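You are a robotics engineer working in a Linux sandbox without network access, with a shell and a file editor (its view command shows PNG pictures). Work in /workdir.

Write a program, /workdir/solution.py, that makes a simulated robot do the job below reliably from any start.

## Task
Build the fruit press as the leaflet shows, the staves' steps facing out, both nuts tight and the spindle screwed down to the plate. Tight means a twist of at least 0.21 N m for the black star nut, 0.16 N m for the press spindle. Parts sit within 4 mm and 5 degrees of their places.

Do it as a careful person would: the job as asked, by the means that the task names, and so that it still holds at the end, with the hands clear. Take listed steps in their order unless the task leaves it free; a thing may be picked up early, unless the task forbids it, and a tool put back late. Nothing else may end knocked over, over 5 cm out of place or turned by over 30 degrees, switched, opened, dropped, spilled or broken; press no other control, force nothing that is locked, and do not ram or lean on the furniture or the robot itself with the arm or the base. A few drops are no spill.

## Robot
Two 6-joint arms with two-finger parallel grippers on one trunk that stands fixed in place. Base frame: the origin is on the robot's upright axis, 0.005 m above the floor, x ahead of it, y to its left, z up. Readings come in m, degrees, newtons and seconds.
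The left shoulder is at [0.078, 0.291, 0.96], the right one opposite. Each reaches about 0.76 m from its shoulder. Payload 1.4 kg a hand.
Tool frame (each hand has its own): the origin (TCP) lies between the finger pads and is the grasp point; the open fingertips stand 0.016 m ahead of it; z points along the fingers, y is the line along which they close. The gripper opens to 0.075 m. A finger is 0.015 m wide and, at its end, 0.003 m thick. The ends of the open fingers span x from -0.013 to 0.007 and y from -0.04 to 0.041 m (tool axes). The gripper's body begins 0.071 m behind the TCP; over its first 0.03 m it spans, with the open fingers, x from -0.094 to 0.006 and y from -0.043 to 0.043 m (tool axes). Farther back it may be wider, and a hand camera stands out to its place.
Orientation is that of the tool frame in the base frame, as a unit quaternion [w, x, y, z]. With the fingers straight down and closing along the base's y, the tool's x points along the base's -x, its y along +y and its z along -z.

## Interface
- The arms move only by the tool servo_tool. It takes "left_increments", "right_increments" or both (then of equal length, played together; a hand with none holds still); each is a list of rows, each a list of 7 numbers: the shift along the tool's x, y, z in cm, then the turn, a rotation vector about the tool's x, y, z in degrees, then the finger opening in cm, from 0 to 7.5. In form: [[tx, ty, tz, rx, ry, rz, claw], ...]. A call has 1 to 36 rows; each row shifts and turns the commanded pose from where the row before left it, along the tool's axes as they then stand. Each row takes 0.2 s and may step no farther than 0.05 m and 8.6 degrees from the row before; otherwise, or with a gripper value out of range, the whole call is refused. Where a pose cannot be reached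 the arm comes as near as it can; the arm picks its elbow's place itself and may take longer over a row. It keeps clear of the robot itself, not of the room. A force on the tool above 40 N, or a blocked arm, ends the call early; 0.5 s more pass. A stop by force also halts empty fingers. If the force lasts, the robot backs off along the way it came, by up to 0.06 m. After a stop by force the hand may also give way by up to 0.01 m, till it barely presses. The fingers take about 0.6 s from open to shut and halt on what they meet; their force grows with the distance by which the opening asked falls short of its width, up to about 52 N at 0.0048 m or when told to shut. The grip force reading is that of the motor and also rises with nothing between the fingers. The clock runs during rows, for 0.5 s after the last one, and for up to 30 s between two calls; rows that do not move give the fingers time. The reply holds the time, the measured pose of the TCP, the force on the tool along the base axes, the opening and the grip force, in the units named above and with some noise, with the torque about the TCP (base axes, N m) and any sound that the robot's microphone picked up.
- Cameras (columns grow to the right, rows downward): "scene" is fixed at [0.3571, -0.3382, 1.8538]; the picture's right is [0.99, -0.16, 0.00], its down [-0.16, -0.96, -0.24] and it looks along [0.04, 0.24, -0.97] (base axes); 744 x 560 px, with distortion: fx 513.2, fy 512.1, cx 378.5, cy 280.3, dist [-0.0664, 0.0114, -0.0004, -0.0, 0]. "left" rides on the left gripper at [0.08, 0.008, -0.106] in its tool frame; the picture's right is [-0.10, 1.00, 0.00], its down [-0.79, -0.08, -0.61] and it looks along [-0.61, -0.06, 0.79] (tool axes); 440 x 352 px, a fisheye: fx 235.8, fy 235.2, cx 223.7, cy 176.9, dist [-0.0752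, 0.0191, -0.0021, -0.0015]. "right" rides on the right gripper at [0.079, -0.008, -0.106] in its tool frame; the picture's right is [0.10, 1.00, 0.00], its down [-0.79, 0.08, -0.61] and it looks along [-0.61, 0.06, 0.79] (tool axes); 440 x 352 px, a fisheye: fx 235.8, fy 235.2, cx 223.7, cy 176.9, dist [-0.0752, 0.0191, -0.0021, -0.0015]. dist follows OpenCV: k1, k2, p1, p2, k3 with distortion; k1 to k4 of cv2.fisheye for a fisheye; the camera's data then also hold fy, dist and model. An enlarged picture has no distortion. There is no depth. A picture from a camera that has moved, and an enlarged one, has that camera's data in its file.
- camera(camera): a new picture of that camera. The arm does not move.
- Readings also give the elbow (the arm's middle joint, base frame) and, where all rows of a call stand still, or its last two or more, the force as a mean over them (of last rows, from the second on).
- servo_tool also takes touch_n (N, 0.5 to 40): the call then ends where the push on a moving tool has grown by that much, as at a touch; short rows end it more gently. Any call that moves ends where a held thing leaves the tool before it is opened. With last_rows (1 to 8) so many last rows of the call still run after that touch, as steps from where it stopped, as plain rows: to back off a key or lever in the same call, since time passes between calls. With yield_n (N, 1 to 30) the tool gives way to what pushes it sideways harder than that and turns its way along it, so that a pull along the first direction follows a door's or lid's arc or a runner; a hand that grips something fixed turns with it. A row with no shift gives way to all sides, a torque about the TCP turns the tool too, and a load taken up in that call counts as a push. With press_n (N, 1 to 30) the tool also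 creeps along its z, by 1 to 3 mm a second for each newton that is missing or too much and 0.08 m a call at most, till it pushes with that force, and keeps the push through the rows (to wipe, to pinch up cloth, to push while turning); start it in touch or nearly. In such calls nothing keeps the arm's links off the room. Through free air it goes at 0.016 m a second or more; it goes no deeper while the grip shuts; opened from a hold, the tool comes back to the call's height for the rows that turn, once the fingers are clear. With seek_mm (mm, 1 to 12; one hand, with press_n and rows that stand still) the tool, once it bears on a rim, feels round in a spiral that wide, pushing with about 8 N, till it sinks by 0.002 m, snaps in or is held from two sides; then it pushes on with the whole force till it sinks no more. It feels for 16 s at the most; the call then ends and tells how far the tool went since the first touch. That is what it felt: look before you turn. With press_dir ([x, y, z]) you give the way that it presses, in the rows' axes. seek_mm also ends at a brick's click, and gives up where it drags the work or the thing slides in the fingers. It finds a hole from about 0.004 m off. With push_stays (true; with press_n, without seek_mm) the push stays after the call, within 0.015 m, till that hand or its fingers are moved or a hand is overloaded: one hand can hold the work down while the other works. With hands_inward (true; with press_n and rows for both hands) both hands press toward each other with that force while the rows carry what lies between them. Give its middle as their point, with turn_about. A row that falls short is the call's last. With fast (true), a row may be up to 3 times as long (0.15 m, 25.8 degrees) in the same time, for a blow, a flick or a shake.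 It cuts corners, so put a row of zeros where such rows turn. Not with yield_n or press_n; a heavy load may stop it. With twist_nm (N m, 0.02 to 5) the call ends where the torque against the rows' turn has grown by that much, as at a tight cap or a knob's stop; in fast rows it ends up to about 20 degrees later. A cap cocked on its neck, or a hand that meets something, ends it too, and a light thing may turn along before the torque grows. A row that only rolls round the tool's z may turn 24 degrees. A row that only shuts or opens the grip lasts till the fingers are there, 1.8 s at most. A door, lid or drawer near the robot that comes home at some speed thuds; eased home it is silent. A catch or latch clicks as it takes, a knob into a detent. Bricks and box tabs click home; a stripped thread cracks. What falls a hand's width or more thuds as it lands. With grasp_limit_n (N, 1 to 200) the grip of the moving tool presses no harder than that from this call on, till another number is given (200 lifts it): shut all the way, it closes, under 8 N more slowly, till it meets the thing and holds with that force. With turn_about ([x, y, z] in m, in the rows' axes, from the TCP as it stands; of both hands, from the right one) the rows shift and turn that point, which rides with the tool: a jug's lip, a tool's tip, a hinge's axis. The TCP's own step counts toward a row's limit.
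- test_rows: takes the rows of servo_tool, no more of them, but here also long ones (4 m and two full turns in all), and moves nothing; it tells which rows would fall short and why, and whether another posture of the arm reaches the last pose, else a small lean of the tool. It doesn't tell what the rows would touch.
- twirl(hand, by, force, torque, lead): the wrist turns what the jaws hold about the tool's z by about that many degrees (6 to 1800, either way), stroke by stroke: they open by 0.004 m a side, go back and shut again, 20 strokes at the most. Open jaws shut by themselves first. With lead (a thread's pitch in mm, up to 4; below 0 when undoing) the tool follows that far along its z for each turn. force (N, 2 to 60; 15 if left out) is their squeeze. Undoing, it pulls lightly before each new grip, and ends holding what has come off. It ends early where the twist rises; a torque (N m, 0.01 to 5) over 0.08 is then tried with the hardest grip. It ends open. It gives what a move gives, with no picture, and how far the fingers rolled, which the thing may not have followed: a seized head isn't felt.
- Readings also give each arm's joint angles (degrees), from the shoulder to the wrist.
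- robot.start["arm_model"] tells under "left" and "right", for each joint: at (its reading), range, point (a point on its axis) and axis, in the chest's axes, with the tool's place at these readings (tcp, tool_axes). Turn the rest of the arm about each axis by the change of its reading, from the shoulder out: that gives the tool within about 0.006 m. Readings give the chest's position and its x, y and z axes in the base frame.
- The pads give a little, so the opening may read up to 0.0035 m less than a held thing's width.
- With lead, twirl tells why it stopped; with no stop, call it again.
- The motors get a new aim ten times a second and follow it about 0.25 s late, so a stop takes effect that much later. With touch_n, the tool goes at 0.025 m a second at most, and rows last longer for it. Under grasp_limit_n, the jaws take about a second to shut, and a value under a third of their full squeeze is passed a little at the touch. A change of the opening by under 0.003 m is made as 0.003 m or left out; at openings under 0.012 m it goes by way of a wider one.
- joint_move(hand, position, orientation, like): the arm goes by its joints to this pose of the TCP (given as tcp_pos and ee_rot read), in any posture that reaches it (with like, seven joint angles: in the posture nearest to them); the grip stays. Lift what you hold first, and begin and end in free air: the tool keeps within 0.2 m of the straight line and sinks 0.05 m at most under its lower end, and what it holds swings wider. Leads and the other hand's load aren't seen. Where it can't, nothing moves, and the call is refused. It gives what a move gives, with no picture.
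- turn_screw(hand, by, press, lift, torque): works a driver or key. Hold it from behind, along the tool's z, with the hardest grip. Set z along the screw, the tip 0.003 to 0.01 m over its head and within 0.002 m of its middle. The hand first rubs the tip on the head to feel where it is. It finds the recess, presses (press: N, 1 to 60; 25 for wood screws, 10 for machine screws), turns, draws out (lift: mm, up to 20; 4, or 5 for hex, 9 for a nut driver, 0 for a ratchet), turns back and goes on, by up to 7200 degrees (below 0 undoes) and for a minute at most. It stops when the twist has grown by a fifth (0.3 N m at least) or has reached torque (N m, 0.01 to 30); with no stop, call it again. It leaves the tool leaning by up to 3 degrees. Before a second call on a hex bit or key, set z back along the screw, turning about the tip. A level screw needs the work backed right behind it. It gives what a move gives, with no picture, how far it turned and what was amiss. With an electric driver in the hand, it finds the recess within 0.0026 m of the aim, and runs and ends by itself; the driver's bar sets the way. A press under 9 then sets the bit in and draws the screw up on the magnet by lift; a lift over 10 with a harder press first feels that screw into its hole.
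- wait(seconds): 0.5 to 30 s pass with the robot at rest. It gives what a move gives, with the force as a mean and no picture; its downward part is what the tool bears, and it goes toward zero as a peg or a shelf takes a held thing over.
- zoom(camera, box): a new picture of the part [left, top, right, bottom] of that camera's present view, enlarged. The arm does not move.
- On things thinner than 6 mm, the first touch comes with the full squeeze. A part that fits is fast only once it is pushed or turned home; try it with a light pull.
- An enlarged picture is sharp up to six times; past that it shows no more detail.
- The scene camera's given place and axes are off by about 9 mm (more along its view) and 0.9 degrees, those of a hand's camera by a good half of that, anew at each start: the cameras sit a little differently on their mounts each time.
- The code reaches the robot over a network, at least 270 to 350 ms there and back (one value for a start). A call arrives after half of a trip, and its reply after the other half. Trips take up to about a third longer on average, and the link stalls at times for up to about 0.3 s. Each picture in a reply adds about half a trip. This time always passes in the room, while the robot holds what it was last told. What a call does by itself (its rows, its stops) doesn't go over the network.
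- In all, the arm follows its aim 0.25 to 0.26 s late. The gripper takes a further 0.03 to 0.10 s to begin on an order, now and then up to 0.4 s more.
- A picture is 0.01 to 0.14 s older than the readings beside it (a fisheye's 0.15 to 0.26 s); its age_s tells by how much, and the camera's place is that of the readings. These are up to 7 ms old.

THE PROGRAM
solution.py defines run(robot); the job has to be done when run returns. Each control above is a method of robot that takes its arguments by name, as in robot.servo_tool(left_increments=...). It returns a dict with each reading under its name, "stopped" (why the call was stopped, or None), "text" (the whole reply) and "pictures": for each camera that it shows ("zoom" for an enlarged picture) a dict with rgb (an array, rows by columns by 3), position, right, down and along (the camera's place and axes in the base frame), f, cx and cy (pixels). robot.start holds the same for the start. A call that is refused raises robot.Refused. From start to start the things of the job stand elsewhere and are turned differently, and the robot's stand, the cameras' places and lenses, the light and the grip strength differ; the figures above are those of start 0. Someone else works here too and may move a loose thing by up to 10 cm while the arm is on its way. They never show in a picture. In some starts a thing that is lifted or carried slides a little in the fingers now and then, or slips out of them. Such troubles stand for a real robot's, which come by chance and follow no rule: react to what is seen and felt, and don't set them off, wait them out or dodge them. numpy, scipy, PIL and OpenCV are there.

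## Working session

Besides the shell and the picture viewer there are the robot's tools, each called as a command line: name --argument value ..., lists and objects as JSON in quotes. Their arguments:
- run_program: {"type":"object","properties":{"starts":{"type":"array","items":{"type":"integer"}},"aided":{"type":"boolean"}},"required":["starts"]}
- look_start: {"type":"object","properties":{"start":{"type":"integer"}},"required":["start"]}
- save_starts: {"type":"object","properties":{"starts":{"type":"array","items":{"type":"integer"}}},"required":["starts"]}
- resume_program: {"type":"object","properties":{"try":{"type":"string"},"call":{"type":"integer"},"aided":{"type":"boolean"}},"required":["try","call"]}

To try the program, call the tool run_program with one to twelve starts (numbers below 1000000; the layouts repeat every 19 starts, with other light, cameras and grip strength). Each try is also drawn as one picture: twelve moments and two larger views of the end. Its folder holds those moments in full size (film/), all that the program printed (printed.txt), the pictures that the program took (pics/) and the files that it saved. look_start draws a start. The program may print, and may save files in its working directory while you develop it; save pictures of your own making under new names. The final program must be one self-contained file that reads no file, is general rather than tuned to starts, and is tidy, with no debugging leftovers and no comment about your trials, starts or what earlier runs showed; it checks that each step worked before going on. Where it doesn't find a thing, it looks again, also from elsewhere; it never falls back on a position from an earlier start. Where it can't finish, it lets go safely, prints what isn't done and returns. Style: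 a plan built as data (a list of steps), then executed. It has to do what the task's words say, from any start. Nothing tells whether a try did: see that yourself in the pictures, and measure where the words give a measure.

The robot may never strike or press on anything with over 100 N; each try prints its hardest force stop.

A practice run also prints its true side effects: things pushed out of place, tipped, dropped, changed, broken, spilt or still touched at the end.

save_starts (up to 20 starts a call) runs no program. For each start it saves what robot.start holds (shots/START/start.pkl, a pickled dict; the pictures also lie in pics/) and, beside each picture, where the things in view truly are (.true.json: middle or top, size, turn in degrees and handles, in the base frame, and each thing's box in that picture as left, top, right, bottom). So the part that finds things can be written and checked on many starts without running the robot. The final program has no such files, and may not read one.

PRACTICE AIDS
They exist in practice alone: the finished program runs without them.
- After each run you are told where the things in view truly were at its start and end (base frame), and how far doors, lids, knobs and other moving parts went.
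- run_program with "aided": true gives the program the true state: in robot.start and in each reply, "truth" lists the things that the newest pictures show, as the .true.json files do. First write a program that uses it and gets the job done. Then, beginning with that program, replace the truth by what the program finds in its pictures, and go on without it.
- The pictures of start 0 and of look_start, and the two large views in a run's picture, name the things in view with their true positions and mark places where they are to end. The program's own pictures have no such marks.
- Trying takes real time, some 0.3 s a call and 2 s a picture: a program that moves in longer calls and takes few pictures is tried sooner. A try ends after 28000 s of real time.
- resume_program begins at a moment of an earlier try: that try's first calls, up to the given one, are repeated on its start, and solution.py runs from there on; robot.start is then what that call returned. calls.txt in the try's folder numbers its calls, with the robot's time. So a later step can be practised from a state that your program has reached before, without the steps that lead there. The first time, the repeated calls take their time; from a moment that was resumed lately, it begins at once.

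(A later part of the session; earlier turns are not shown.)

```bash
cd /workdir && ./lr 048_start1048 425 495 | head -70; echo ....; ./lr 048_start1048 780 920 | head -70
```

```text
425 settle [6.48 6.9 19.78 0.65 -0.8 0.63] 13.62
426 settle [5.51 3.8 19.57 -0.18 -0.53 0.85] 13.01
427 settle [4.97 5.12 19.87 0.05 -0.73 0.89] 13.16
432 ways round [81, 21] |1x 2 (0.75, 350)
432 settle [7.37 8.72 -19.15 -0.05 -0.35 0.56] 4.30
433 settle [10.79 7.74 43.72 1.79 -1.94 0.55] 6.84
434 settle [10.64 11.24 43.18 2.16 -2.78 0.99] 7.43
435 settle [12.93 10.69 43.04 2.36 -2.93 0.8 ] 7.59
436 settle [12.54 12.56 39.65 2.44 -3.94 1.35] 7.74
437 settle [12.52 12.91 43.85 2.99 -3.58 1.62] 8.16
438 settle [13.65 10.98 40.55 2.57 -3.38 1.01] 7.59
439 settle [11.72 8.59 25.34 1.84 -2.56 0.95] 5.56
440 settle [10.51 11.14 43.05 2.41 -3.05 0.99] 7.43
442 settle [7.81 5.8 15.81 0.82 -1.11 -0.21] 11.75 |1x 1 (0.49, 214)
443 settle [4.99 7.35 17.73 1. -1.53 1.06] 12.19
444 settle [5.23 5.23 19.92 0.63 -1.04 0.96] 13.26
445 settle [5.61 4.76 16.38 0.63 -0.99 0.78] 11.26
446 settle [3.86 3.76 12.49 0.22 -0.2 0.61] 8.48
447 settle [3.12 6.71 21.08 0.64 -0.93 0.97] 13.76
448 settle [0.97 2.52 1.18 -0.47 0.45 0.72] 1.65
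449 settle [6.33 3.4 21.42 0.04 -0.36 0.1 ] 14.26
450 settle [4.56 7.87 19.85 1.35 -0.99 1.13] 13.39
451 gripped stave 1178 8.5 11.8 1.00
452 Setback with stave 5 in its pocket, step outward: the fingers did not close properly on the stave
452 TROUBLE stave 5 in its pocket, step outward the fingers did not close properly on the stave ['run:86', 'insert_stave:333', 'insert:325', 'fetch:18
465 suspect stave 0.34 155.15 [6.23 -1.37 0. ] |1x 1 (0.8, 217)
470 checked stave False False [157.07 354.02 -61.82 0. 0. 45.53] |4x 2 (0.19, 199)
470 suspect stave 0.32 159.8 [-3.16 -3.28 0. ]
474 checked stave False False [-118.78 357.62 -61.82 0. 0. 176.76] |4x 2 (0.33, 233)
492 searched [0.54 0.21 0.79] 2 []
492 CHECKPOINT search real 953 cpu 68 MB 284
492 CHECKPOINT step5 real 953 cpu 68 MB 284
492 base shift [0. 0. 0.] 17.09 0
492 plan stave 3.53 [(1), (4)] right 450 lean 54 3
....
782 seen [0.45 0.23 1. 0.5 0.49 -0.1 ] 1.03 |1x 3 (0.81, 186) (0.69, 242)
787 seen [0.37 0.43 0.31 0.22 0.09 0.21] 0.83 |1x 3 (0.81, 230) (0.69, 254)
795 suspect plate 0.04 271.1 [0.36 3.28 0. ] |1x 1 (0.78, 103)
799 checked plate False False [-191.21 -189.32 -78.06 0. 0. 2.21] |4x 2 (0.03, 455)
817 searched [0.49 -0.42 0.79] 2 []
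817 CHECKPOINT search real 1562 cpu 102 MB 332
817 CHECKPOINT step8 real 1562 cpu 102 MB 332
817 base shift [0. 0. 0.] 9.63 0
824 lugs 40.6 2.8 0.0 |1x 2 (0.87, 240)
824 settle [4.56 -4.28 2.68 -0.54 -1.32 -0.33] 2.20
825 settle [1.82 -1.55 3.83 0.18 -0.47 0.05] 0.95
827 settle [2.09 -3.03 1.34 -0.39 -0.88 -0.32] 2.08 |1x 1 (0.87, 225)
828 settle [1.53 -3.88 1.45 -0.36 -0.82 -0.31] 2.36
829 settle [1.62 -2.75 1.14 -0.16 -0.8 -0.24] 1.79
830 settle [-0.18 0.32 1.6 0.81 -0.2 0.19] 1.10
831 gripped black hoop 276 3.0 3.4 0.00
834 in hand [-0.47 -0.22 -1.05 -0.31 0.5 0.63] |1x 2 (0.87, 272)
839 settle [3.37 -2.38 5.69 -0.44 -1.03 -0.09] 2.08 |1x 2 (0.83, 360)
840 settle [2.07 -2.4 5.31 -0.35 -0.79 0.09] 1.77
841 settle [2.46 -0.65 5.16 -0.1 -0.81 0.8 ] 1.67
842 settle [1.28 -0.72 2.49 -0.18 -0.38 0.68] 0.86
850 lugs 34.3 18.8 0.0 |1x 2 (0.82, 233)
850 Setback with stave 8 in its pocket, step outward: no hand can bring the stave to its place
850 TROUBLE stave 8 in its pocket, step outward no hand can bring the stave to its place ['run:86', 'insert_stave:333', 'insert:325', 'fetch:189', 'ta
869 searched [0.68 0.21 0.79] 2 [] |1x 1 (0.79, 223)
869 CHECKPOINT search real 1758 cpu 154 MB 362
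875 CHECKPOINT step8 real 1769 cpu 155 MB 362
875 base shift [0. 0. 0.] 9.62 0
875 drag left None 1.93 1.56 [-18.79 6.84 0. ] 0.0 12 0 [-22.18 80.53 48.09 -1.77 -38.18 50.69]
882 ways round [105, 47, 56, 74] |1x 2 (0.83, 334)
882 settle [0.56 0.03 -14.23 -0.04 0.22 0.04] 3.57
883 settle [2.1 -0.43 3.75 -0.38 -0.06 0.23] 1.71
884 settle [0.54 -0.35 1.86 -0.63 0.32 0.47] 0.65
885 settle [-1.29 0.58 -4.59 -0.1 0.44 0.17] 3.08
886 settle [0.13 -1.58 0.76 0.73 -0.74 0.33] 0.66
893 ways round [104, 38, 47, 57] |1x 2 (0.84, 328)
893 Setback with stave 8 in its pocket, step outward: no hand can bring the stave to its place
893 TROUBLE stave 8 in its pocket, step outward no hand can bring the stave to its place ['run:86', 'insert_stave:333', 'insert:325', 'fetch:189', 'ta
912 searched [0.68 0.21 0.79] 2 [] |1x 1 (0.8, 231)
912 CHECKPOINT search real 1929 cpu 202 MB 362
918 CHECKPOINT step8 real 1940 cpu 203 MB 362
918 base shift [0. 0. 0.] 9.62 0
918 Setback with stave 8 in its pocket, step outward: no hand can bring the stave to its place
918 TROUBLE stave 8 in its pocket, step outward no hand can bring the stave to its place ['run:86', 'insert_stave:333', 'insert:325', 'fetch:189', 'ta
918 Not done: stave 8 in its pocket, step outward; the black hoop round the staves' feet; the steel hoop on the staves' steps; the plate in the basket
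```

```bash
cd /workdir && cat dev/rep.py dev/top.py; cat src/b_models.py | sed -n 60,175p
```

```text
"""replay helper: readings and pictures of a logged run"""
from off import *
import glob,re,cv2,ast
np.set_printoptions(precision=2,suppress=True,linewidth=220)
class Rep:
    def __init__(s,run):
        s.d=f'/workdir/runs/{run}'; s.rows={}; n=0
        for l in open(s.d+'/raw.txt'):
            c,name,rest=l.split(' ',2); n+=name=='zoom'; s.rows[int(c)]=name,rest,n
    def world(s,call,after=False):
        fs=sorted(glob.glob(s.d+'/ck/*step*')); k=[int(f.split('/')[-1][:4]) for f in fs]
        return H.load([f for f,c in zip(fs,k) if c>=call][0] if after else [f for f,c in zip(fs,k) if c<=call][-1])[0]
    def reading(s,call):
        while s.rows[call][0]=='zoom': call-=1
        return {k:ast.literal_eval(v) for k,v in re.findall(r'((?:left|right)_[a-z_ ]+): (\[[^\]]*\]|[-0-9.]+)',s.rows[call][1].replace('\\n','\n'))}
    def view(s,w,call):
        name,rest,n=s.rows[call]; cam=re.search(r"'camera': '(\w+)'",rest)[1]
        n=sorted(int(f.split('/')[-1].split('_')[0]) for f in glob.glob(s.d+'/pics/*zoom.png'))[n-1]
        p=json.load(open(f'{s.d}/pics/{n:03d}_zoom.json')); p['rgb']=cv2.imread(f'{s.d}/pics/{n:03d}_zoom.png')[:,:,::-1].copy()
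        eye={e.name:e for e in (w.eye,*[a.eye for a in w.arms])}[cam]; v=View(p,eye.frame,eye.gain); v.blockers=[b for a in w.arms for b in a.bodies]; v.cam=cam; return v
    def pose(s,w,call):
        r=s.reading(call)
        for a in w.arms: a.aim=read_joints(r,a.hand); a.note(r)
from off import *
import cv2
COL={UNKNOWN:(200,200,200),TABLE:(190,220,190),WOOD:(60,130,190),RED:(40,40,200),BLACK:(0,0,0),STEEL:(160,130,130),WHITE:(255,255,255),BRASS:(0,200,220),GREY:(110,100,100)}
def top(w,label='',sc=420):
    im=np.full((int(1.3*sc),int(1.0*sc),3),235,np.uint8); px=lambda p:np.round(np.c_[p[:,0]*sc,(0.6-p[:,1])*sc]*16).astype(np.int32)
    tri=[]
    for t in w.things:
        p=apply(t.T,t.mesh.points)
        tri+=[(p[f,2].mean()-(t.kind is TRUNK)*.17*1-(t.kind is BENCH),p[f],m) for f,m in zip(t.mesh.faces,t.mesh.material)]
    for z,p,m in sorted(tri,key=lambda a:a[0]): cv2.fillConvexPoly(im,px(p),COL[m],cv2.LINE_AA,4)
    for a in w.arms:
        for r in (.01,.66,.75): cv2.circle(im,tuple(int(v) for v in px(a.root.T[None,:3,3])[0]),int(r*sc*16),(255,120,0),1,cv2.LINE_AA,4)
    cv2.putText(im,str(label),(5,20),0,.7,(0,0,255),2); return im
if __name__=='__main__':
    H.sheet([top(H.load(f'/workdir/dev/sv/w{s}.pkl')[0],s) for s in sys.argv[1:]],4,'/workdir/v/a.png')
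    def distance(self, points):
        coordinates = np.moveaxis(points, -1, 0).copy()
        return np.min([piece(*coordinates) for piece in self.bulk], 0)

    def yaws(self, rest, step):
        """A resting pose, turned about the upright in all ways that look different."""
        return yawed(np.arange(0, 359 * DEG / (self.turns if abs(rest[2, 2]) > 0.999 else 1), step)) @ rest


def base_solids():
    solids = [box(-125, 125, -149.8, 90.2, 0, 12.2, WOOD), column([(28, 12.2), (26.5, 54)], RED, 24),
              column([(81.8, 54), (81.8, 60)], RED, 48), tube(77.6, 81.85, 54, 70.8, RED, arc=(-83.6, 263.6)),
              ring([(65.3, 60), (70.8, 60), (70.8, 75.9), (66.3, 75.9), (65.3, 74.4)], RED),
              column([(55.8, 60), (55.8, 74.2)], RED, 8, phase=0.5),
              column([(55.8, 74.2), (55.8, 75.2), (54.7, 76.2)], STEEL, 8, phase=0.5),
              box(-11.8, 11.8, -98.3, -77.6, 54, 60, RED), box(-29.5, 29.5, -86.3, -80.3, 12.2, 20, BLACK)]
    for s in (-1, 1):
        solids += [column([(7, 12.2), (7, 178)], STEEL, 20, (102 * s, 0)),
                   column([(3.9, 178), (3.9, 203.5), (2.7, 205)], STEEL, 16, (102 * s, 0)),
                   box(9.1 * s, 11.8 * s, -98.3, -77.6, 54, 70.8, RED),
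                   box(29.5 * s, 35.6 * s, -126.3, -80.3, 12.2, 20, BLACK)]
    for k in range(8):
        A, B = axis_turn(2, np.array([k, k + 1]) * np.pi / 4)
        solids.append(loft([[A @ (51.1, w, z), A @ (64, w, z), B @ (64, -w, z), B @ (51.1, -w, z)]
                            for w, z in ((18.4, 60), (18.4, 74.4), (19.4, 75.9))], RED))
    return solids


def stave_section(z, half, inner, outer):
    x = np.linspace(half, -half, 7)
    return np.c_[np.r_[-half, half, x], np.r_[inner, inner, np.sqrt((58.5 + outer) ** 2 - x * x) - 58.5], np.full(9, z)]


def stave_kind():
    sections = [(0, 18, -6.5, 6.5), (72.8, 18, -6.5, 6.5), (73, 18, -6.5, 2), (91.8, 18, -6.5, 2), (95, 16.5, -5, 0.5)]
    flat = [pose(np.array([0, 47.5 * s, 6.5]) * MM, 90 * DEG * s * X) for s in (1, -1)]
    on_edge = [tipped(90 * s, -47.5 * s, 18) for s in (1, -1)]
    grasps = grips([(0, -2.25)], (0, 180), 77, 15, 8.5) + grips([(0, -3.4)], (90, -90), 78, 14, 36, 0.2, short=4)
    for skew, width, cost in ((20, 21, MAKESHIFT), (35, 28, 4), (47, 32, 4), (58, 35, 5), (78, 36.5, 0.9)):
        grasps += grips([(0, -3)], (skew, -skew, 180 + skew, 180 - skew), 77, 15, width, cost)
    grasps += grips([(0, -2.25)], [turn + skew for turn in (0, 180) for skew in range(-30, 31, 10)], 77, 15, 18, 4, short=14)
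    for s, lying, edgewise in zip((1, -1), flat, on_edge):
        grasps += grips([(0, -16 * s)], (90, -90), 2.5, 9, 36, 1.5, lying)
        grasps += grips([(0, -36 * s), (0, 10 * s), (0, 34 * s)], (90, -90), 2.5, 9, 36, MAKESHIFT, lying)
        for skew in (-40, -20, 20, 40):
            grasps += grips([(0, -20 * s), (0, 20 * s)], (skew + 90, skew - 90), 2.5, 9, 36 + abs(skew) / 1.7, 3 + abs(skew) / 20, lying)
        grasps += grips([(37 * s, -2.25)], (0, 180), 8, 20, 8.5, 1.5, edgewise)
    return Kind("stave", [loft([stave_section(*s) for s in sections], WOOD)],
                [slab(-18, 18, -6.5, 5.5, 0, 73), slab(-18, 18, -6.5, 1.2, 73, 94)], 1, 0.03, grasps,
                [UPRIGHT, *flat, *on_edge], flips=(X, Y, Z))


def hoop_kind(name, inner, outer, lug, material):
    grasps = []
    for s in (-1, 1):
        grasps += grips([(s * (outer + 14), 0)], [90 + 90 * s], 3, 13, 2 * lug)
    for angle in (a for a in range(0, 360, 15) if 25 < a % 180 < 155):
        place = (inner + outer) / 2 * axis_turn(2, angle * DEG)[:2, 0]
        grasps += grips([place], (angle + 90, angle - 90), 3, 13, outer - inner, 0.5)
    lugs = [box(s * (outer - 0.3), s * (outer + 21.4), -lug, lug, 0, 16, material) for s in (-1, 1)]
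    bulk = [drum(inner, outer, 0, 16), slab(outer, outer + 21.5, -lug, lug, 0, 16),
            slab(-outer - 21.5, -outer, -lug, lug, 0, 16)]
    return Kind(name, [tube(inner, outer, 0, 16, material, 64), *lugs], bulk, 2, 0.08, grasps)


def spindle_kind():
    lying, level = tipped(75.2, -45, 4.2, 22.5), tipped(90, -66, 19.1, 22.5)
    grasps = grips(CENTRE, FLATS, 56, 16, 41) + grips([(18.8, 0)], (0, 180), 11, 18, 41, 0.3, lying)
    grasps += turning_grips(FLATS, (-140, -125, 125, 140), 14, 11.2)
    for skew in (-1, 0, 1):
        cost, width = MAKESHIFT + abs(skew), 12 + 9 * abs(skew)
        grasps += grips(CENTRE, 15 * skew + np.array([90, -90]), 27, 11, width, cost, level, short=3)
        grasps += grips([(-27, 0)], 23 * skew + np.array([0, 180]), 3.5, 12, width, cost, lying)
    return Kind("spindle", [column([(3.9, 0), (5.6, 5), (5.6, 60)], STEEL, 20), column([(20.7, 60), (20.7, 72)], BLACK, 8)],
                [drum(0, 6, 0, 60), drum(0, 20.5, 60, 72)], 8, 0.06, grasps, [lying, tipped(180, 0, 72)])


BASE = Kind("base", base_solids(),
            [slab(-125, 125, -150, 90, 0, 12), drum(0, 82, 54, 71), drum(0, 71, 54, 76), drum(0, 28, 12, 54),
             slab(-12, 12, -99, -77, 54, 71), slab(-36, -29.5, -126, -80, 12, 20), slab(29.5, 36, -126, -80, 12, 20),
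             *[drum(0, r, 12, top, x) for x in (-102, 102) for r, top in ((7, 178), (4, 206))]],
            grasps=grips([(0, -90)], (90, -90), 58, 12, 23.6) + grips([(-102, 0)], range(-60, 61, 15), 80, 14, 14, 2)
            + grips([(102, 0)], range(120, 241, 15), 80, 14, 14, 2))
CUP = Kind("cup", [tube(25.5, 28, 0, 34, WHITE), column([(25.5, 0), (25.5, 2)], WHITE, 48)], [drum(0, 28, 0, 34)],
           24, 0.03, grips(CENTRE, ROUND, 14, 20, 56) + turning_grips(ROUND, [-42], 17, 56),
           [UPRIGHT, tipped(90, -17, 28)], 15, [Y])
STAVE = stave_kind()
BLACK_HOOP = hoop_kind("black hoop", 66.5, 69.5, 4.6, BLACK)
STEEL_HOOP = hoop_kind("steel hoop", 62.3, 64.9, 4.3, STEEL)
HOOPS = (BLACK_HOOP, STEEL_HOOP)
PLATE = Kind("plate", [column([(47.5, 0), (49.5, 2), (49.5, 14)], WOOD, 48), column([(13, 14), (13, 96)], WOOD)],
             [drum(0, 49.5, 0, 14), drum(0, 13, 14, 96)], 24, 0.1,
             grips(CENTRE, ROUND, 78, 18, 26) + grips(CENTRE, ROUND, 84, 12, 26, MAKESHIFT))
BAR = Kind("crossbar", [box(-117.8, 117.8, -15, 15, 0, 16, RED), tube(7.6, 13, 16, 22, BRASS, 24),
                        *[column([(4.3, 15), (4.3, 16.1)], UNKNOWN, 20, (x, 0)) for x in (-102, 102)]],
           [slab(-118, 118, -15, 15, 0, 15), drum(0, 13, 15, 22)], 2, 0.25,
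           [grasp for x in (0, -40, 40, -60, 60, -80, 80, -105, 105) for grasp in grips([(x, 0)], (0, 180), 3, 13, 30, (x / 60) ** 2)]
           + grips(CENTRE, [a for a in ROUND if 40 < a % 180 < 140], 17, 5, 26, 2.4))
NUT = Kind("nut", [column([(9, 0), (9, 4.5)], BLACK, 24), column([(15, 4.5), (15, 16)], BLACK, 8),
                   column([(4.35, 15), (4.35, 16.1)], GREY, 16)], [drum(0, 15, 0, 16)],
           8, 0.015, grips(CENTRE, FLATS, 5, 11, 27.7) + turning_grips(FLATS, [-45], 11, 27.7),
           [UPRIGHT, tipped(90, -8, 13.9, 22.5)], flips=[Y])
SPINDLE = spindle_kind()
HOLDER = Kind("spindle holder", [box(-29.5, 29.5, -29.5, 29.5, 0, 35, GREY), column([(6.5, 34), (6.5, 35.1)], BLACK, 16)],
              [slab(-30, 30, -30, 30, 0, 35)], 4)
RACK_SLOTS = grid(np.array([-1.5, -0.5, 0.5, 1.5]) * 51.3, [-23.5, 23.5])
RACK = Kind("rack", [box(-106.5, 106.5, -45, 45, 0, 25, GREY),
                     *[box(x - 18.6, x + 18.6, y - 7.3, y + 7.3, 24, 25.1, BLACK) for x, y in RACK_SLOTS]],
            [slab(-107, 107, -47, 47, 0, 26)], 2)
SEATS = {(STAVE, RACK): [pose(np.r_[slot, 8] * MM) for slot in RACK_SLOTS], (SPINDLE, HOLDER): [pose(8 * MM * Z)]}
LEAFLET = Kind("leaflet", [loft([[(x, 0, 2), (x, 150, 260), (x, 153, 258), (x, 3, 0)] for x in (-208, 208)], WHITE)],
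               [slab(-220, 220, -10, 15, 0, 310, -30), slab(-220, 220, 70, 190, 0, 130)])
BENCH = Kind("table", [box(-360, 360, -650, 650, -30, 0, TABLE)], [slab(-365, 900, -1500, 1500, -300, 0)], 2)
TRUNK = Kind("trunk", [box(-70, 170, -425, 425, 835, 893, UNKNOWN), column([(30, 893), (30, 1650)], UNKNOWN, 8, (-30, 0))],
             [slab(-70, 175, -430, 430, 825, 900), drum(0, 45, 0, 1700, -30), drum(0, 100, 0, 850),
              drum(0, 55, 890, 1010, 60, -300), drum(0, 55, 890, 1010, 60, 300)])
```

View /workdir/runs/048_start1048/film.png

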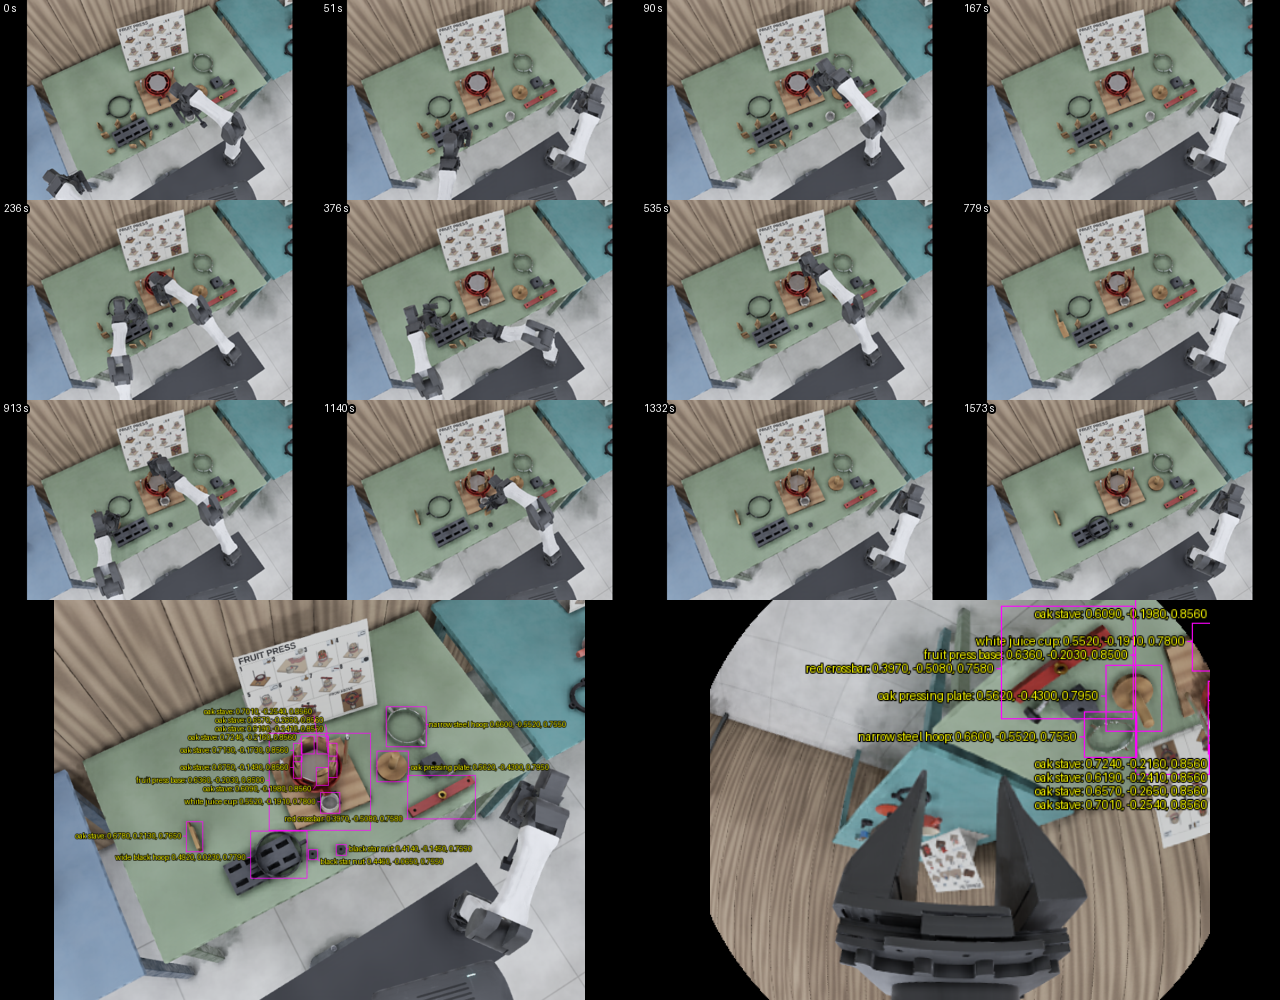

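```bash
cd /workdir && ./lr 048_start1048 385 432 | head -50; grep -n "^41[0-9] \|^42[0-9] \|^43[0-4] " runs/048_start1048/raw.txt | cut -c1-90
```

```text
386 seen [0.51 -0.64 0.21 -0.15 -0.08 -0.06] 0.50 |1x 3 (0.75, 286) (0.77, 588)
391 seen [0.75 -0.58 0.12 0.05 0.04 0. ] 0.48 |1x 3 (0.76, 306) (0.78, 576)
399 CHECKPOINT step5 real 807 cpu 58 MB 284 |1x 1 (0.79, 220)
399 base shift [0. 0. 0.] 14.32 0
399 plan stave 1.9 [(1), (5)] right 15 lean 66 4
409 ways round [80, 22] |1x 2 (0.77, 351)
409 settle [10.53 6.71 -9.24 0.03 -0.15 0.67] 3.80
410 settle [7.61 3.62 9.52 -0.1 0.16 0.55] 2.64
411 settle [-0.87 -1.98 -19.58 -2.37 2.98 0.45] 3.18
412 settle [8.5 4.13 19.82 0.69 -1.1 0.61] 3.69
413 settle [0.2 -1.77 -14.21 -2.02 1.78 0.88] 2.34
414 settle [12. 8.35 44.51 2.51 -3.01 0.49] 7.28
415 settle [13.39 9.46 44.84 2.84 -3.34 0.67] 7.70
416 settle [13.35 11.89 43.49 3.72 -3.63 1.14] 8.11
417 settle [11.64 8.95 25.84 2.71 -2.75 0.82] 5.76
419 settle [8.8 4.72 15.4 0.65 -0.69 -0.47] 11.82 |1x 1 (0.43, 216)
420 settle [7.35 4.94 17.75 0.67 -1.39 0.54] 12.56
421 settle [4.88 3.16 19.37 -0.57 0.28 0.3 ] 12.71
422 settle [5.05 4.05 19.6 -0.4 0.27 0.27] 12.92
423 settle [4.34 4.9 19.98 0.12 0.18 0.97] 13.08
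424 settle [6.25 5.04 20.15 0.14 -0.23 0.49] 13.59
425 settle [6.48 6.9 19.78 0.65 -0.8 0.63] 13.62
426 settle [5.51 3.8 19.57 -0.18 -0.53 0.85] 13.01
427 settle [4.97 5.12 19.87 0.05 -0.73 0.89] 13.16
432 ways round [81, 21] |1x 2 (0.75, 350)
432 settle [7.37 8.72 -19.15 -0.05 -0.35 0.56] 4.30
410:410 servo_tool {'right_increments': [[2.211, -0.322, 1.385, -0.193, 0.534, 0.122, 3.25
411:411 servo_tool {'right_increments': [[1.196, -0.185, 0.47, -0.234, 0.772, 0.71, 3.25],
412:412 servo_tool {'right_increments': [[4.227, 1.026, 0.681, -1.368, 3.769, 4.005, 3.25]
413:413 servo_tool {'right_increments': [[2.063, 0.381, 0.301, -0.628, 1.947, 1.453, 3.25]
414:414 servo_tool {'right_increments': [[2.485, 0.554, 0.453, -0.8, 2.233, 1.779, 3.25], 
415:415 servo_tool {'right_increments': [[2.288, 0.848, 0.035, -1.164, 3.701, 2.412, 3.25]
416:416 servo_tool {'right_increments': [[-1.208, -0.068, -0.412, 0.262, -0.529, -0.616, 3
417:417 servo_tool {'right_increments': [[0.458, 0.323, -0.112, -0.561, 1.147, 0.933, 3.25
418:418 servo_tool {'right_increments': [[1.883, -0.366, 0.658, -0.629, -0.868, -0.946, 3.
419:419 zoom {'camera': 'right', 'box': [147, 29, 289, 232]} '1.77 times; it has an f, cx 
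420:420 servo_tool {'right_increments': [[2.228, 0.192, 0.538, 0.377, 1.536, 1.703, 3.25],
421:421 servo_tool {'right_increments': [[1.35, 0.372, 0.232, -0.454, 1.39, 1.033, 3.25], 
422:422 servo_tool {'right_increments': [[-1.439, -0.631, -0.297, 1.559, -1.088, -1.454, 3
423:423 servo_tool {'right_increments': [[1.659, 0.539, 0.215, -0.65, 1.65, 2.454, 3.25], 
424:424 servo_tool {'right_increments': [[2.994, 0.847, 0.298, -1.18, 3.292, 2.072, 3.25],
425:425 servo_tool {'right_increments': [[3.51, 1.01, 0.363, -1.533, 3.545, 2.782, 3.25], 
426:426 servo_tool {'right_increments': [[3.837, 1.102, 0.454, -1.388, 3.82, 3.486, 3.25],
427:427 servo_tool {'right_increments': [[3.954, 0.981, 0.457, -1.275, 3.846, 3.051, 3.25]
428:428 servo_tool {'right_increments': [[2.38, 0.715, 0.249, -1.304, 2.388, 1.738, 3.25],
429:429 zoom {'camera': 'right', 'box': [177, 0, 274, 121]} '2.39 times; it has an f, cx a
430:430 zoom {'camera': 'scene', 'box': [157, 316, 281, 440]} '4.49 times; it has an f, cx
431:431 zoom {'camera': 'right', 'box': [178, 0, 273, 120]} '2.41 times; it has an f, cx a
432:432 zoom {'camera': 'scene', 'box': [157, 316, 281, 440]} '4.49 times; it has an f, cx
433:433 servo_tool {'right_increments': [[3.678, 0.561, 0.914, -0.394, 2.904, 2.244, 3.25]
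434:434 servo_tool {'right_increments': [[-1.159, -0.043, -0.657, -0.029, -0.183, 0.136, 3
```

```bash
cd /workdir && cat -n src/e_arm.py
```

```text
     1	
     2	
     3	# ---------------------------------------------------------------- an arm with soft, sticky joints
     4	
     5	STIFFNESS = np.array([80, 80, 80, 10, 10, 10])
     6	TRAIL = np.array([0.3, 0.3, 0.3, 0.75, 0.75, 0.75])
     7	FRICTION = np.array([0.55, 1.5, 0.95, 1.25, 1.3, 0.85]) * DEG
     8	JERK = np.array([0.12, 0.3, 0.35, 0.14, 0.12, 0.12]) * DEG
     9	SAG = np.array([0, 0.035, 0.035, 0.22, 0.2, 0]) * DEG
    10	JOINT_SETS = np.array(list(itertools.product((0, 1), repeat=6))[1:])
    11	WIDE_OPEN = 0.075
    12	
    13	
    14	class Trouble(Exception):
    15	    """A step did not work out."""
    16	
    17	
    18	class Stopped(Trouble):
    19	    """The robot ended a move early."""
    20	
    21	
    22	class Mistaken(Trouble):
    23	    """A part is another way round than was planned for."""
    24	
    25	
    26	class Hopeless(Trouble):
    27	    """There is no way to do a step as things now lie."""
    28	
    29	
    30	class Blocked(Trouble):
    31	    """There is no free way to a posture."""
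    32	
    33	
    34	def finger_mesh(side):
    35	    return Mesh([loft([[(x0, side * a, z), (x1, side * a, z), (x1, side * b, z), (x0, side * b, z)]
    36	                       for z, x0, x1, a, b in FINGER], BLACK)])
    37	
    38	
    39	def arm_balls():
    40	    """Balls that cover an arm with some room to spare: link, finger side, x, y, z and radius."""
    41	    balls = []
    42	    for z in (14.8, 10, 4, -3, -11, -20, -31, -43, -55):
    43	        x0, x1, inner, outer = (np.interp(-z, -FINGER[:, 0], FINGER[:, k]) for k in range(1, 5))
    44	        r = (outer - inner) / 2
    45	        for x, side in grid(np.linspace(x0 + r, x1 - r, int((x1 - x0) / (5 + 1.5 * r)) + 1), (-1, 1)):
    46	            balls.append((6, side, x, side * (inner + r), z, r + max(-z, 0) / 20))
    47	    balls += [(6, 0, x, y, -78, 21) for x, y in grid((-80, -56, -32, -9), (-30, -10, 10, 30))]
    48	    balls += [(6, 0, -44, 0, z, 39) for z in (-110, -145, -180)]
    49	    balls += [(6, 0, x, 0, -115, 16) for x in (10, 35, 60)] + [(6, 0, 88, y, -115, 26) for y in (-7, 7)]
    50	    balls += [(3, 0, 0, 0, 0, 52), (3, 0, -55, 0, 74, 50), (3, 0, -45, 0, 30, 45)]
    51	    balls += [(2, 0, -60, 0, z, 55) for z in range(50, 251, 50)] + [(2, 0, -15, 0, 0, 70)]
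    52	    balls += [(1, 0, 0, 0, z, 45) for z in (170, 220)]
    53	    balls = np.array(balls)
    54	    return balls[:, 0].astype(int), balls[:, 1], balls[:, 2:5] * MM, balls[:, 5] * MM
    55	
    56	
    57	BALL_LINK, BALL_SIDE, BALL_PLACE, BALL_RADIUS = arm_balls()
    58	FINGER_MESHES = [finger_mesh(side) for side in (-1, 1)]
    59	GRIPPER_MESH = Mesh([box(-95, 8, -50, 50, -92, -59, UNKNOWN), column([(33, -200), (33, -92)], UNKNOWN, 10, (-44, 0)),
    60	                     box(-15, 105, -20, 20, -132, -109, UNKNOWN)])
    61	LINK_MESHES = [Mesh([solid]) for solid in (
    62	    column([(52, -65), (52, 45)], UNKNOWN, 10), box(-38, 38, -48, 48, -35, 300, UNKNOWN),
    63	    box(-100, -15, -42, 42, -30, 280, UNKNOWN), box(-90, 38, -40, 40, -38, 108, UNKNOWN))] + [None, None]
    64	
    65	
    66	class Arm:
    67	    """Where an arm truly is, as far as the cameras have shown, and how to bring it somewhere in spite of friction."""
    68	
    69	    def __init__(self, robot, hand, belief):
    70	        self.robot, self.hand, self.belief = robot, hand, belief
    71	        self.root = Frame(pose(SHOULDER[hand], -0.8 * DEG * Y))
    72	        self.shortfall = link = Frame(pose(), self.root)  # an error that grows as the arm stretches
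    73	        belief.loosen(self.root, (9, 9, 4), (0.3, 0.4, 0.3)).loosen(link, (7, 3, 2), 0)
    74	        self.stretch = 1.0
    75	        self.links = []
    76	        for axis, doubt, mesh in zip(JOINT_AXES, (0.7, 0.4, 0.4, 2.5, 1.8, 2.2), LINK_MESHES):
    77	            link = Frame(pose(), Frame(pose(), link), mesh)
    78	            belief.loosen(link, 0, doubt * np.eye(3)[axis])
    79	            self.links.append(link)
    80	        self.flange = Frame(pose(TCP), link)
    81	        self.tool = Frame(pose(), self.flange, GRIPPER_MESH)
    82	        self.fingers = [Frame(pose(), self.tool, mesh) for mesh in FINGER_MESHES]
    83	        self.bodies = [*self.links[:4], self.tool, *self.fingers]
    84	        mount = inv(read_pose(robot.start, hand)) @ camera_pose(robot.start["pictures"][hand])
    85	        self.eye = Eye(robot, hand, Frame(mount, self.tool))
    86	        belief.loosen(self.flange, 1, 0.3).loosen(self.eye.frame, 5, 0.5)
    87	        self.q = self.aim = read_joints(robot.start, hand)
    88	        self.opening = self.width = min(robot.start[hand + "_width"], WIDE_OPEN)
    89	        self.lag, self.kick = np.array([FRICTION, FRICTION]), np.zeros((2, 6))
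    90	        self.held, self.flops = None, np.zeros((0, 6))
    91	        self.note(robot.start)
    92	
    93	    def flopped(self, q):
    94	        """About how many steps have gone wrong in postures like these."""
    95	        return np.exp(-(norm(q[..., None, :] - self.flops, axis=-1) / (30 * DEG)) ** 2).sum(-1)
    96	
    97	    def give(self):
    98	        torque = STIFFNESS * (self.aim - self.q) - weight_torque(self.q)
    99	        return -0.17 * DEG * np.tanh(torque / 0.3) - SAG * torque
   100	
   101	    def note(self, reading):
   102	        q = read_joints(reading, self.hand)
   103	        keep = np.exp(-norm(q - self.q) / (40 * DEG) - 0.02)
   104	        self.q, self.width, self.torque = q, reading[self.hand + "_width"], np.array(reading[self.hand + "_torque"])
   105	        for link, axis, place, angle in zip(self.links, JOINT_AXES, JOINT_PLACES, q + self.give()):
   106	            link.parent.local = poses(place, axis_turn(axis, angle))
   107	        for finger, side in zip(self.fingers, (-1, 1)):
   108	            finger.local = pose(side * self.width / 2 * Y)
   109	        play, fresh = keep * twist(self.tool.local), np.sqrt(1 - keep ** 2)
   110	        self.tool.local = pose(play[:3], play[3:])
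   111	        self.belief.loosen(self.tool, 0.7 * fresh, 0.15 * fresh, keep=keep)
   112	        growth = np.interp(q[2] / DEG, (28, 41, 52, 70), (1, 0.55, 0.2, 0.05)) / self.stretch
   113	        self.stretch *= growth
   114	        self.shortfall.local = pose(growth * self.shortfall.local[:3, 3])
   115	        self.belief.loosen(self.shortfall, self.stretch * fresh, 0, keep=growth)
   116	
   117	    def offsets(self):
   118	        return self.give() + [rotvec(link.local[:3, :3])[axis] for link, axis in zip(self.links, JOINT_AXES)]
   119	
   120	    def solve(self, T):
   121	        """The joint readings at which the tool truly has these poses."""
   122	        return inverse(inv(self.root.T) @ T @ (inv(self.flange.local) @ pose(TCP))) - self.offsets()
   123	
   124	    def toward(self, T):
   125	        """As solve, but exact for poses near the present one."""
   126	        back = inv(self.shortfall.local)
   127	        return self.q + self.solve(back @ T) - self.solve(back @ self.tool.T)
   128	
   129	    def chain(self, q):
   130	        chain = self.root.T @ links(q + self.offsets())
   131	        chain[6] = chain[5] @ self.flange.local
   132	        return chain
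   133	
   134	    def balls(self, chain, opening):
   135	        T = np.moveaxis(chain[BALL_LINK], 0, -3)
   136	        places = BALL_PLACE + np.multiply.outer(opening, BALL_SIDE[:, None] * Y / 2)
   137	        return np.einsum("...ij,...j->...i", T[..., :3, :3], places) + T[..., :3, 3]
   138	
   139	    def strain(self, force, point, q):
   140	        """How far the motors' aims must lead for the tool to exert a force at one of its points."""
   141	        chain = self.chain(q)
   142	        return force @ jacobian(chain, apply(chain[6], point))[:3] / STIFFNESS
   143	
   144	    def burden(self, q):
   145	        if self.held is None:
   146	            return np.zeros(6)
   147	        return self.strain(9.81 * self.held.kind.mass * Z, apply(self.held.local, self.held.mesh.centre), q)
   148	
   149	    def send(self, aims, **options):
   150	        path = [self.aim]
   151	        for aim in np.clip(aims, *JOINT_RANGE):
   152	            step = twist(inv(forward(path[-1])) @ forward(aim))
   153	            path += list(np.linspace(path[-1], aim, int(max(norm(step[:3]) / 0.046, norm(step[3:]) / (8 * DEG))) + 2)[1:])
   154	        for k in range(0, len(path) - 1, 36):
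   155	            way = forward(np.array(path[k:k + 37]))
   156	            rows = [[*(twist(step) / np.repeat([0.01, DEG], 3)).tolist(), self.opening * 100] for step in inv(way[:-1]) @ way[1:]]
   157	            reading = self.robot.servo_tool(**{self.hand + "_increments": rows}, **options)
   158	            self.aim = path[k + len(rows)]
   159	            self.note(reading)
   160	            short = np.abs(self.aim - self.q).max() > 12 * DEG
   161	            if reading["stopped"] or short or "out of reach" in reading["text"]:
   162	                self.regain()
   163	                if reading["stopped"] or short or k + 37 < len(path):
   164	                    raise Stopped(reading["stopped"] or f"the {self.hand} arm fell short of its way")
   165	
   166	    def regain(self):
   167	        """Set the motors' aim to where the arm stands: it drifts over many rows, and is unknown after a stop."""
   168	        self.aim = self.q + self.burden(self.q)
   169	        T = READING_ROOT[self.hand] @ forward(self.aim)
   170	        with contextlib.suppress(self.robot.Refused):
   171	            self.note(self.robot.joint_move(
   172	                hand=self.hand, position=T[:3, 3].tolist(), orientation=np.roll(Rotation.from_matrix(T[:3, :3]).as_quat(), 1).tolist(),
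   173	                like=np.insert((self.aim * MIRROR[self.hand] + READING_ZERO) / DEG, 2, 0).tolist()))
   174	
   175	    def follow(self, path, learn=True, extra=0.0, **options):
   176	        """Go along joint angles, one set a row, leading each joint by its friction; then ease off."""
   177	        path = np.vstack([self.q, path])
   178	        speed = np.diff(path, axis=0)
   179	        way = np.clip(speed / (0.04 * DEG), -1, 1)
   180	        burden = np.linspace(self.burden(path[0]), self.burden(path[-1]), len(speed))
   181	        aims = path[1:] + way * np.where(way > 0, *self.lag) + burden + extra
   182	        self.send([*(aims + TRAIL * speed), aims[-1], aims[-1], path[-1] + burden[-1]], **options)
   183	        if learn:
   184	            steady = (np.abs(way[-3:].mean(0)) > 0.99) & (np.abs(speed[-3:].sum(0)) > 0.3 * DEG)
   185	            short = np.clip((path[-1] - self.q) * way[-1] * steady, -DEG, DEG)
   186	            self.lag[(way[-1] < 0).astype(int), range(6)] += 0.45 * short
   187	            self.lag = np.clip(self.lag, 0.3 * FRICTION, 2 * FRICTION)
   188	
   189	    def travel(self, waypoints):
   190	        path = [self.q]
   191	        for goal in waypoints:
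   192	            start = path[-1]
   193	            way = forward(np.linspace(start, goal, 5))
   194	            steps = np.array([twist(inv(A) @ B) for A, B in zip(way, way[1:])])
   195	            count = int(max(norm(steps[:, :3], axis=1).sum() / 0.03, norm(steps[:, 3:], axis=1).sum() / (5.2 * DEG))) + 3
   196	            t = np.linspace(0, 1, count)[1:, None]
   197	            path += list(start + (goal - start) * t * t * (3 - 2 * t))
   198	        self.follow(path[1:])
   199	        self.regain()
   200	
   201	    def glide(self, T, step=0.006, learn=True, circle=0.0):
   202	        """Move the tool along a straight line, or in level circles round that line."""
   203	        start = self.tool.T
   204	        move = twist(inv(start) @ T)
   205	        t = np.linspace(0, 1, int(max(norm(move[:3]) / step, norm(move[3:]) / (2 * DEG), 28 * (circle > 0))) + 2)[1:]
   206	        way = np.array([start @ pose(k * move[:3], k * move[3:]) for k in (np.minimum(3 * t, 1) if circle else t)])
   207	        aside = axis_turn(2, 5 * np.pi * t)[:, 0] * circle * np.minimum(1.6 * np.sin(np.pi * t), 1)[:, None]
   208	        self.follow(self.toward(shifted(way, aside)), learn)
   209	
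   210	    def lift(self, height=0.04):
   211	        """Go straight up; at the end of the arm's reach, as straight as it can."""
   212	        goal = shifted(self.tool.T, height * Z)
   213	        if in_range(self.toward(goal)):
   214	            return self.glide(goal)
   215	        return self.follow([displaced(self, self.q, part * height * Z) for part in np.linspace(0.15, 1.2, 8)])
   216	
   217	    def nudge(self, change):
   218	        """Turn joints by small angles; the smallest are made by a short pulse, which jerks less than a steady pull."""
   219	        start, way, size = self.q, np.sign(change), np.abs(change)
   220	        slot, small = ((way < 0).astype(int), range(6)), size < 0.5 * DEG
   221	        rest = start + change + self.burden(start)
   222	        pull = rest + way * self.lag[slot] * ~small
   223	        pulse = pull + way * (1.45 * self.lag[slot] + self.kick[slot] + size) * small
   224	        self.send([pull] * (0 if small.all() else 3) + [pulse, rest])
   225	        short = np.clip(size - (self.q - start) * way, -0.7 * DEG, 0.7 * DEG)
   226	        LOG("    nudge", change / DEG, (self.q - start) / DEG)  # DEV
   227	        stuck = short > 0.7 * size
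   228	        self.kick[slot] = np.clip(self.kick[slot] + (short + 0.08 * DEG * stuck) * small, -0.6 * FRICTION, 0.9 * DEG)
   229	        self.lag[slot] = np.clip(self.lag[slot] + 0.45 * short * ~small, 0.3 * FRICTION, 2 * FRICTION)
   230	
   231	    def swing(self, point):
   232	        """How a point of the tool moves for each metre that the shoulder alone lifts it."""
   233	        way = jacobian(self.chain(self.q), apply(self.tool.T, point))[:3, 1]
   234	        return way / way[2], np.eye(6)[1] / way[2]
   235	
   236	    def miss(self, T, point):
   237	        now = self.tool.T
   238	        return np.r_[apply(T, point) - apply(now, point), rotvec(T[:3, :3] @ now[:3, :3].T)]
   239	
   240	    def settle(self, T, weight, point=(0, 0, 0), tries=8):
   241	        """Bring the tool to a pose, judged at one of its points, with the joints that move most finely."""
   242	        for left in range(tries, -1, -1):
   243	            miss = weight @ self.miss(T, point)
   244	            LOG("   settle", self.miss(T, point) / np.repeat([MM, DEG], 3), norm(miss))  # DEV
   245	            if norm(miss) < 1 + 0.06 * (tries - left) or not left:
   246	                return norm(miss)
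   247	            J = weight @ jacobian(self.chain(self.q), apply(self.tool.T, point))
   248	            used = J * JOINT_SETS[:, None]
   249	            changes = np.linalg.solve(used.transpose(0, 2, 1) @ used + np.eye(6) / (12 * DEG) ** 2, (miss @ used)[..., None])[..., 0]
   250	            rest = norm(changes @ J.T - miss, axis=1)
   251	            roughness = JOINT_SETS @ (norm(J, axis=0) * JERK) ** 2
   252	            self.nudge(changes[np.argmin(roughness + rest ** 2 + 1e3 * np.maximum(rest - 0.75, 0))])
   253	
   254	    def grip(self, opening, squeeze=200):
   255	        self.opening = float(np.clip(opening, 0, WIDE_OPEN))
   256	        self.send([self.aim] * 2, grasp_limit_n=squeeze)
   257	
   258	    def relax(self):
   259	        self.send([self.q + self.burden(self.q)])
   260	
   261	
   262	class Shadow:
   263	    """The room that an arm takes now and in some postures to come, as an obstacle."""
   264	
   265	    def __init__(self, arm, margin=0.035, postures=()):
   266	        balls = arm.balls(arm.chain(np.array([arm.q, *postures])), arm.width)
   267	        self.centres, self.radii = balls.reshape(-1, 3), np.tile(BALL_RADIUS, len(balls)) + margin
   268	        if arm.held:
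   269	            self.centres = np.vstack([self.centres, arm.held.skin()])
   270	            self.radii = np.r_[self.radii, np.full(len(arm.held.kind.skin), margin)]
   271	
   272	    def distance(self, points, within):
   273	        reach = within[:, None] + self.radii.max()
   274	        near = np.all((points > self.centres.min(0) - reach) & (points < self.centres.max(0) + reach), 1)
   275	        distance = within.copy()
   276	        distance[near] = (cdist(points[near], self.centres) - self.radii).min(1)
   277	        return distance
   278	
   279	
   280	def tolerance(mm, degrees, axes=np.eye(3)):
   281	    """Weights under which a shift of `mm` along one of the axes (columns), or a turn of `degrees`, counts as one."""
   282	    weight = np.diag(1 / np.r_[np.ones(3) * mm * MM, np.ones(3) * degrees * DEG])
   283	    weight[:3, :3] = weight[:3, :3] @ inv(axes)
   284	    return weight
```

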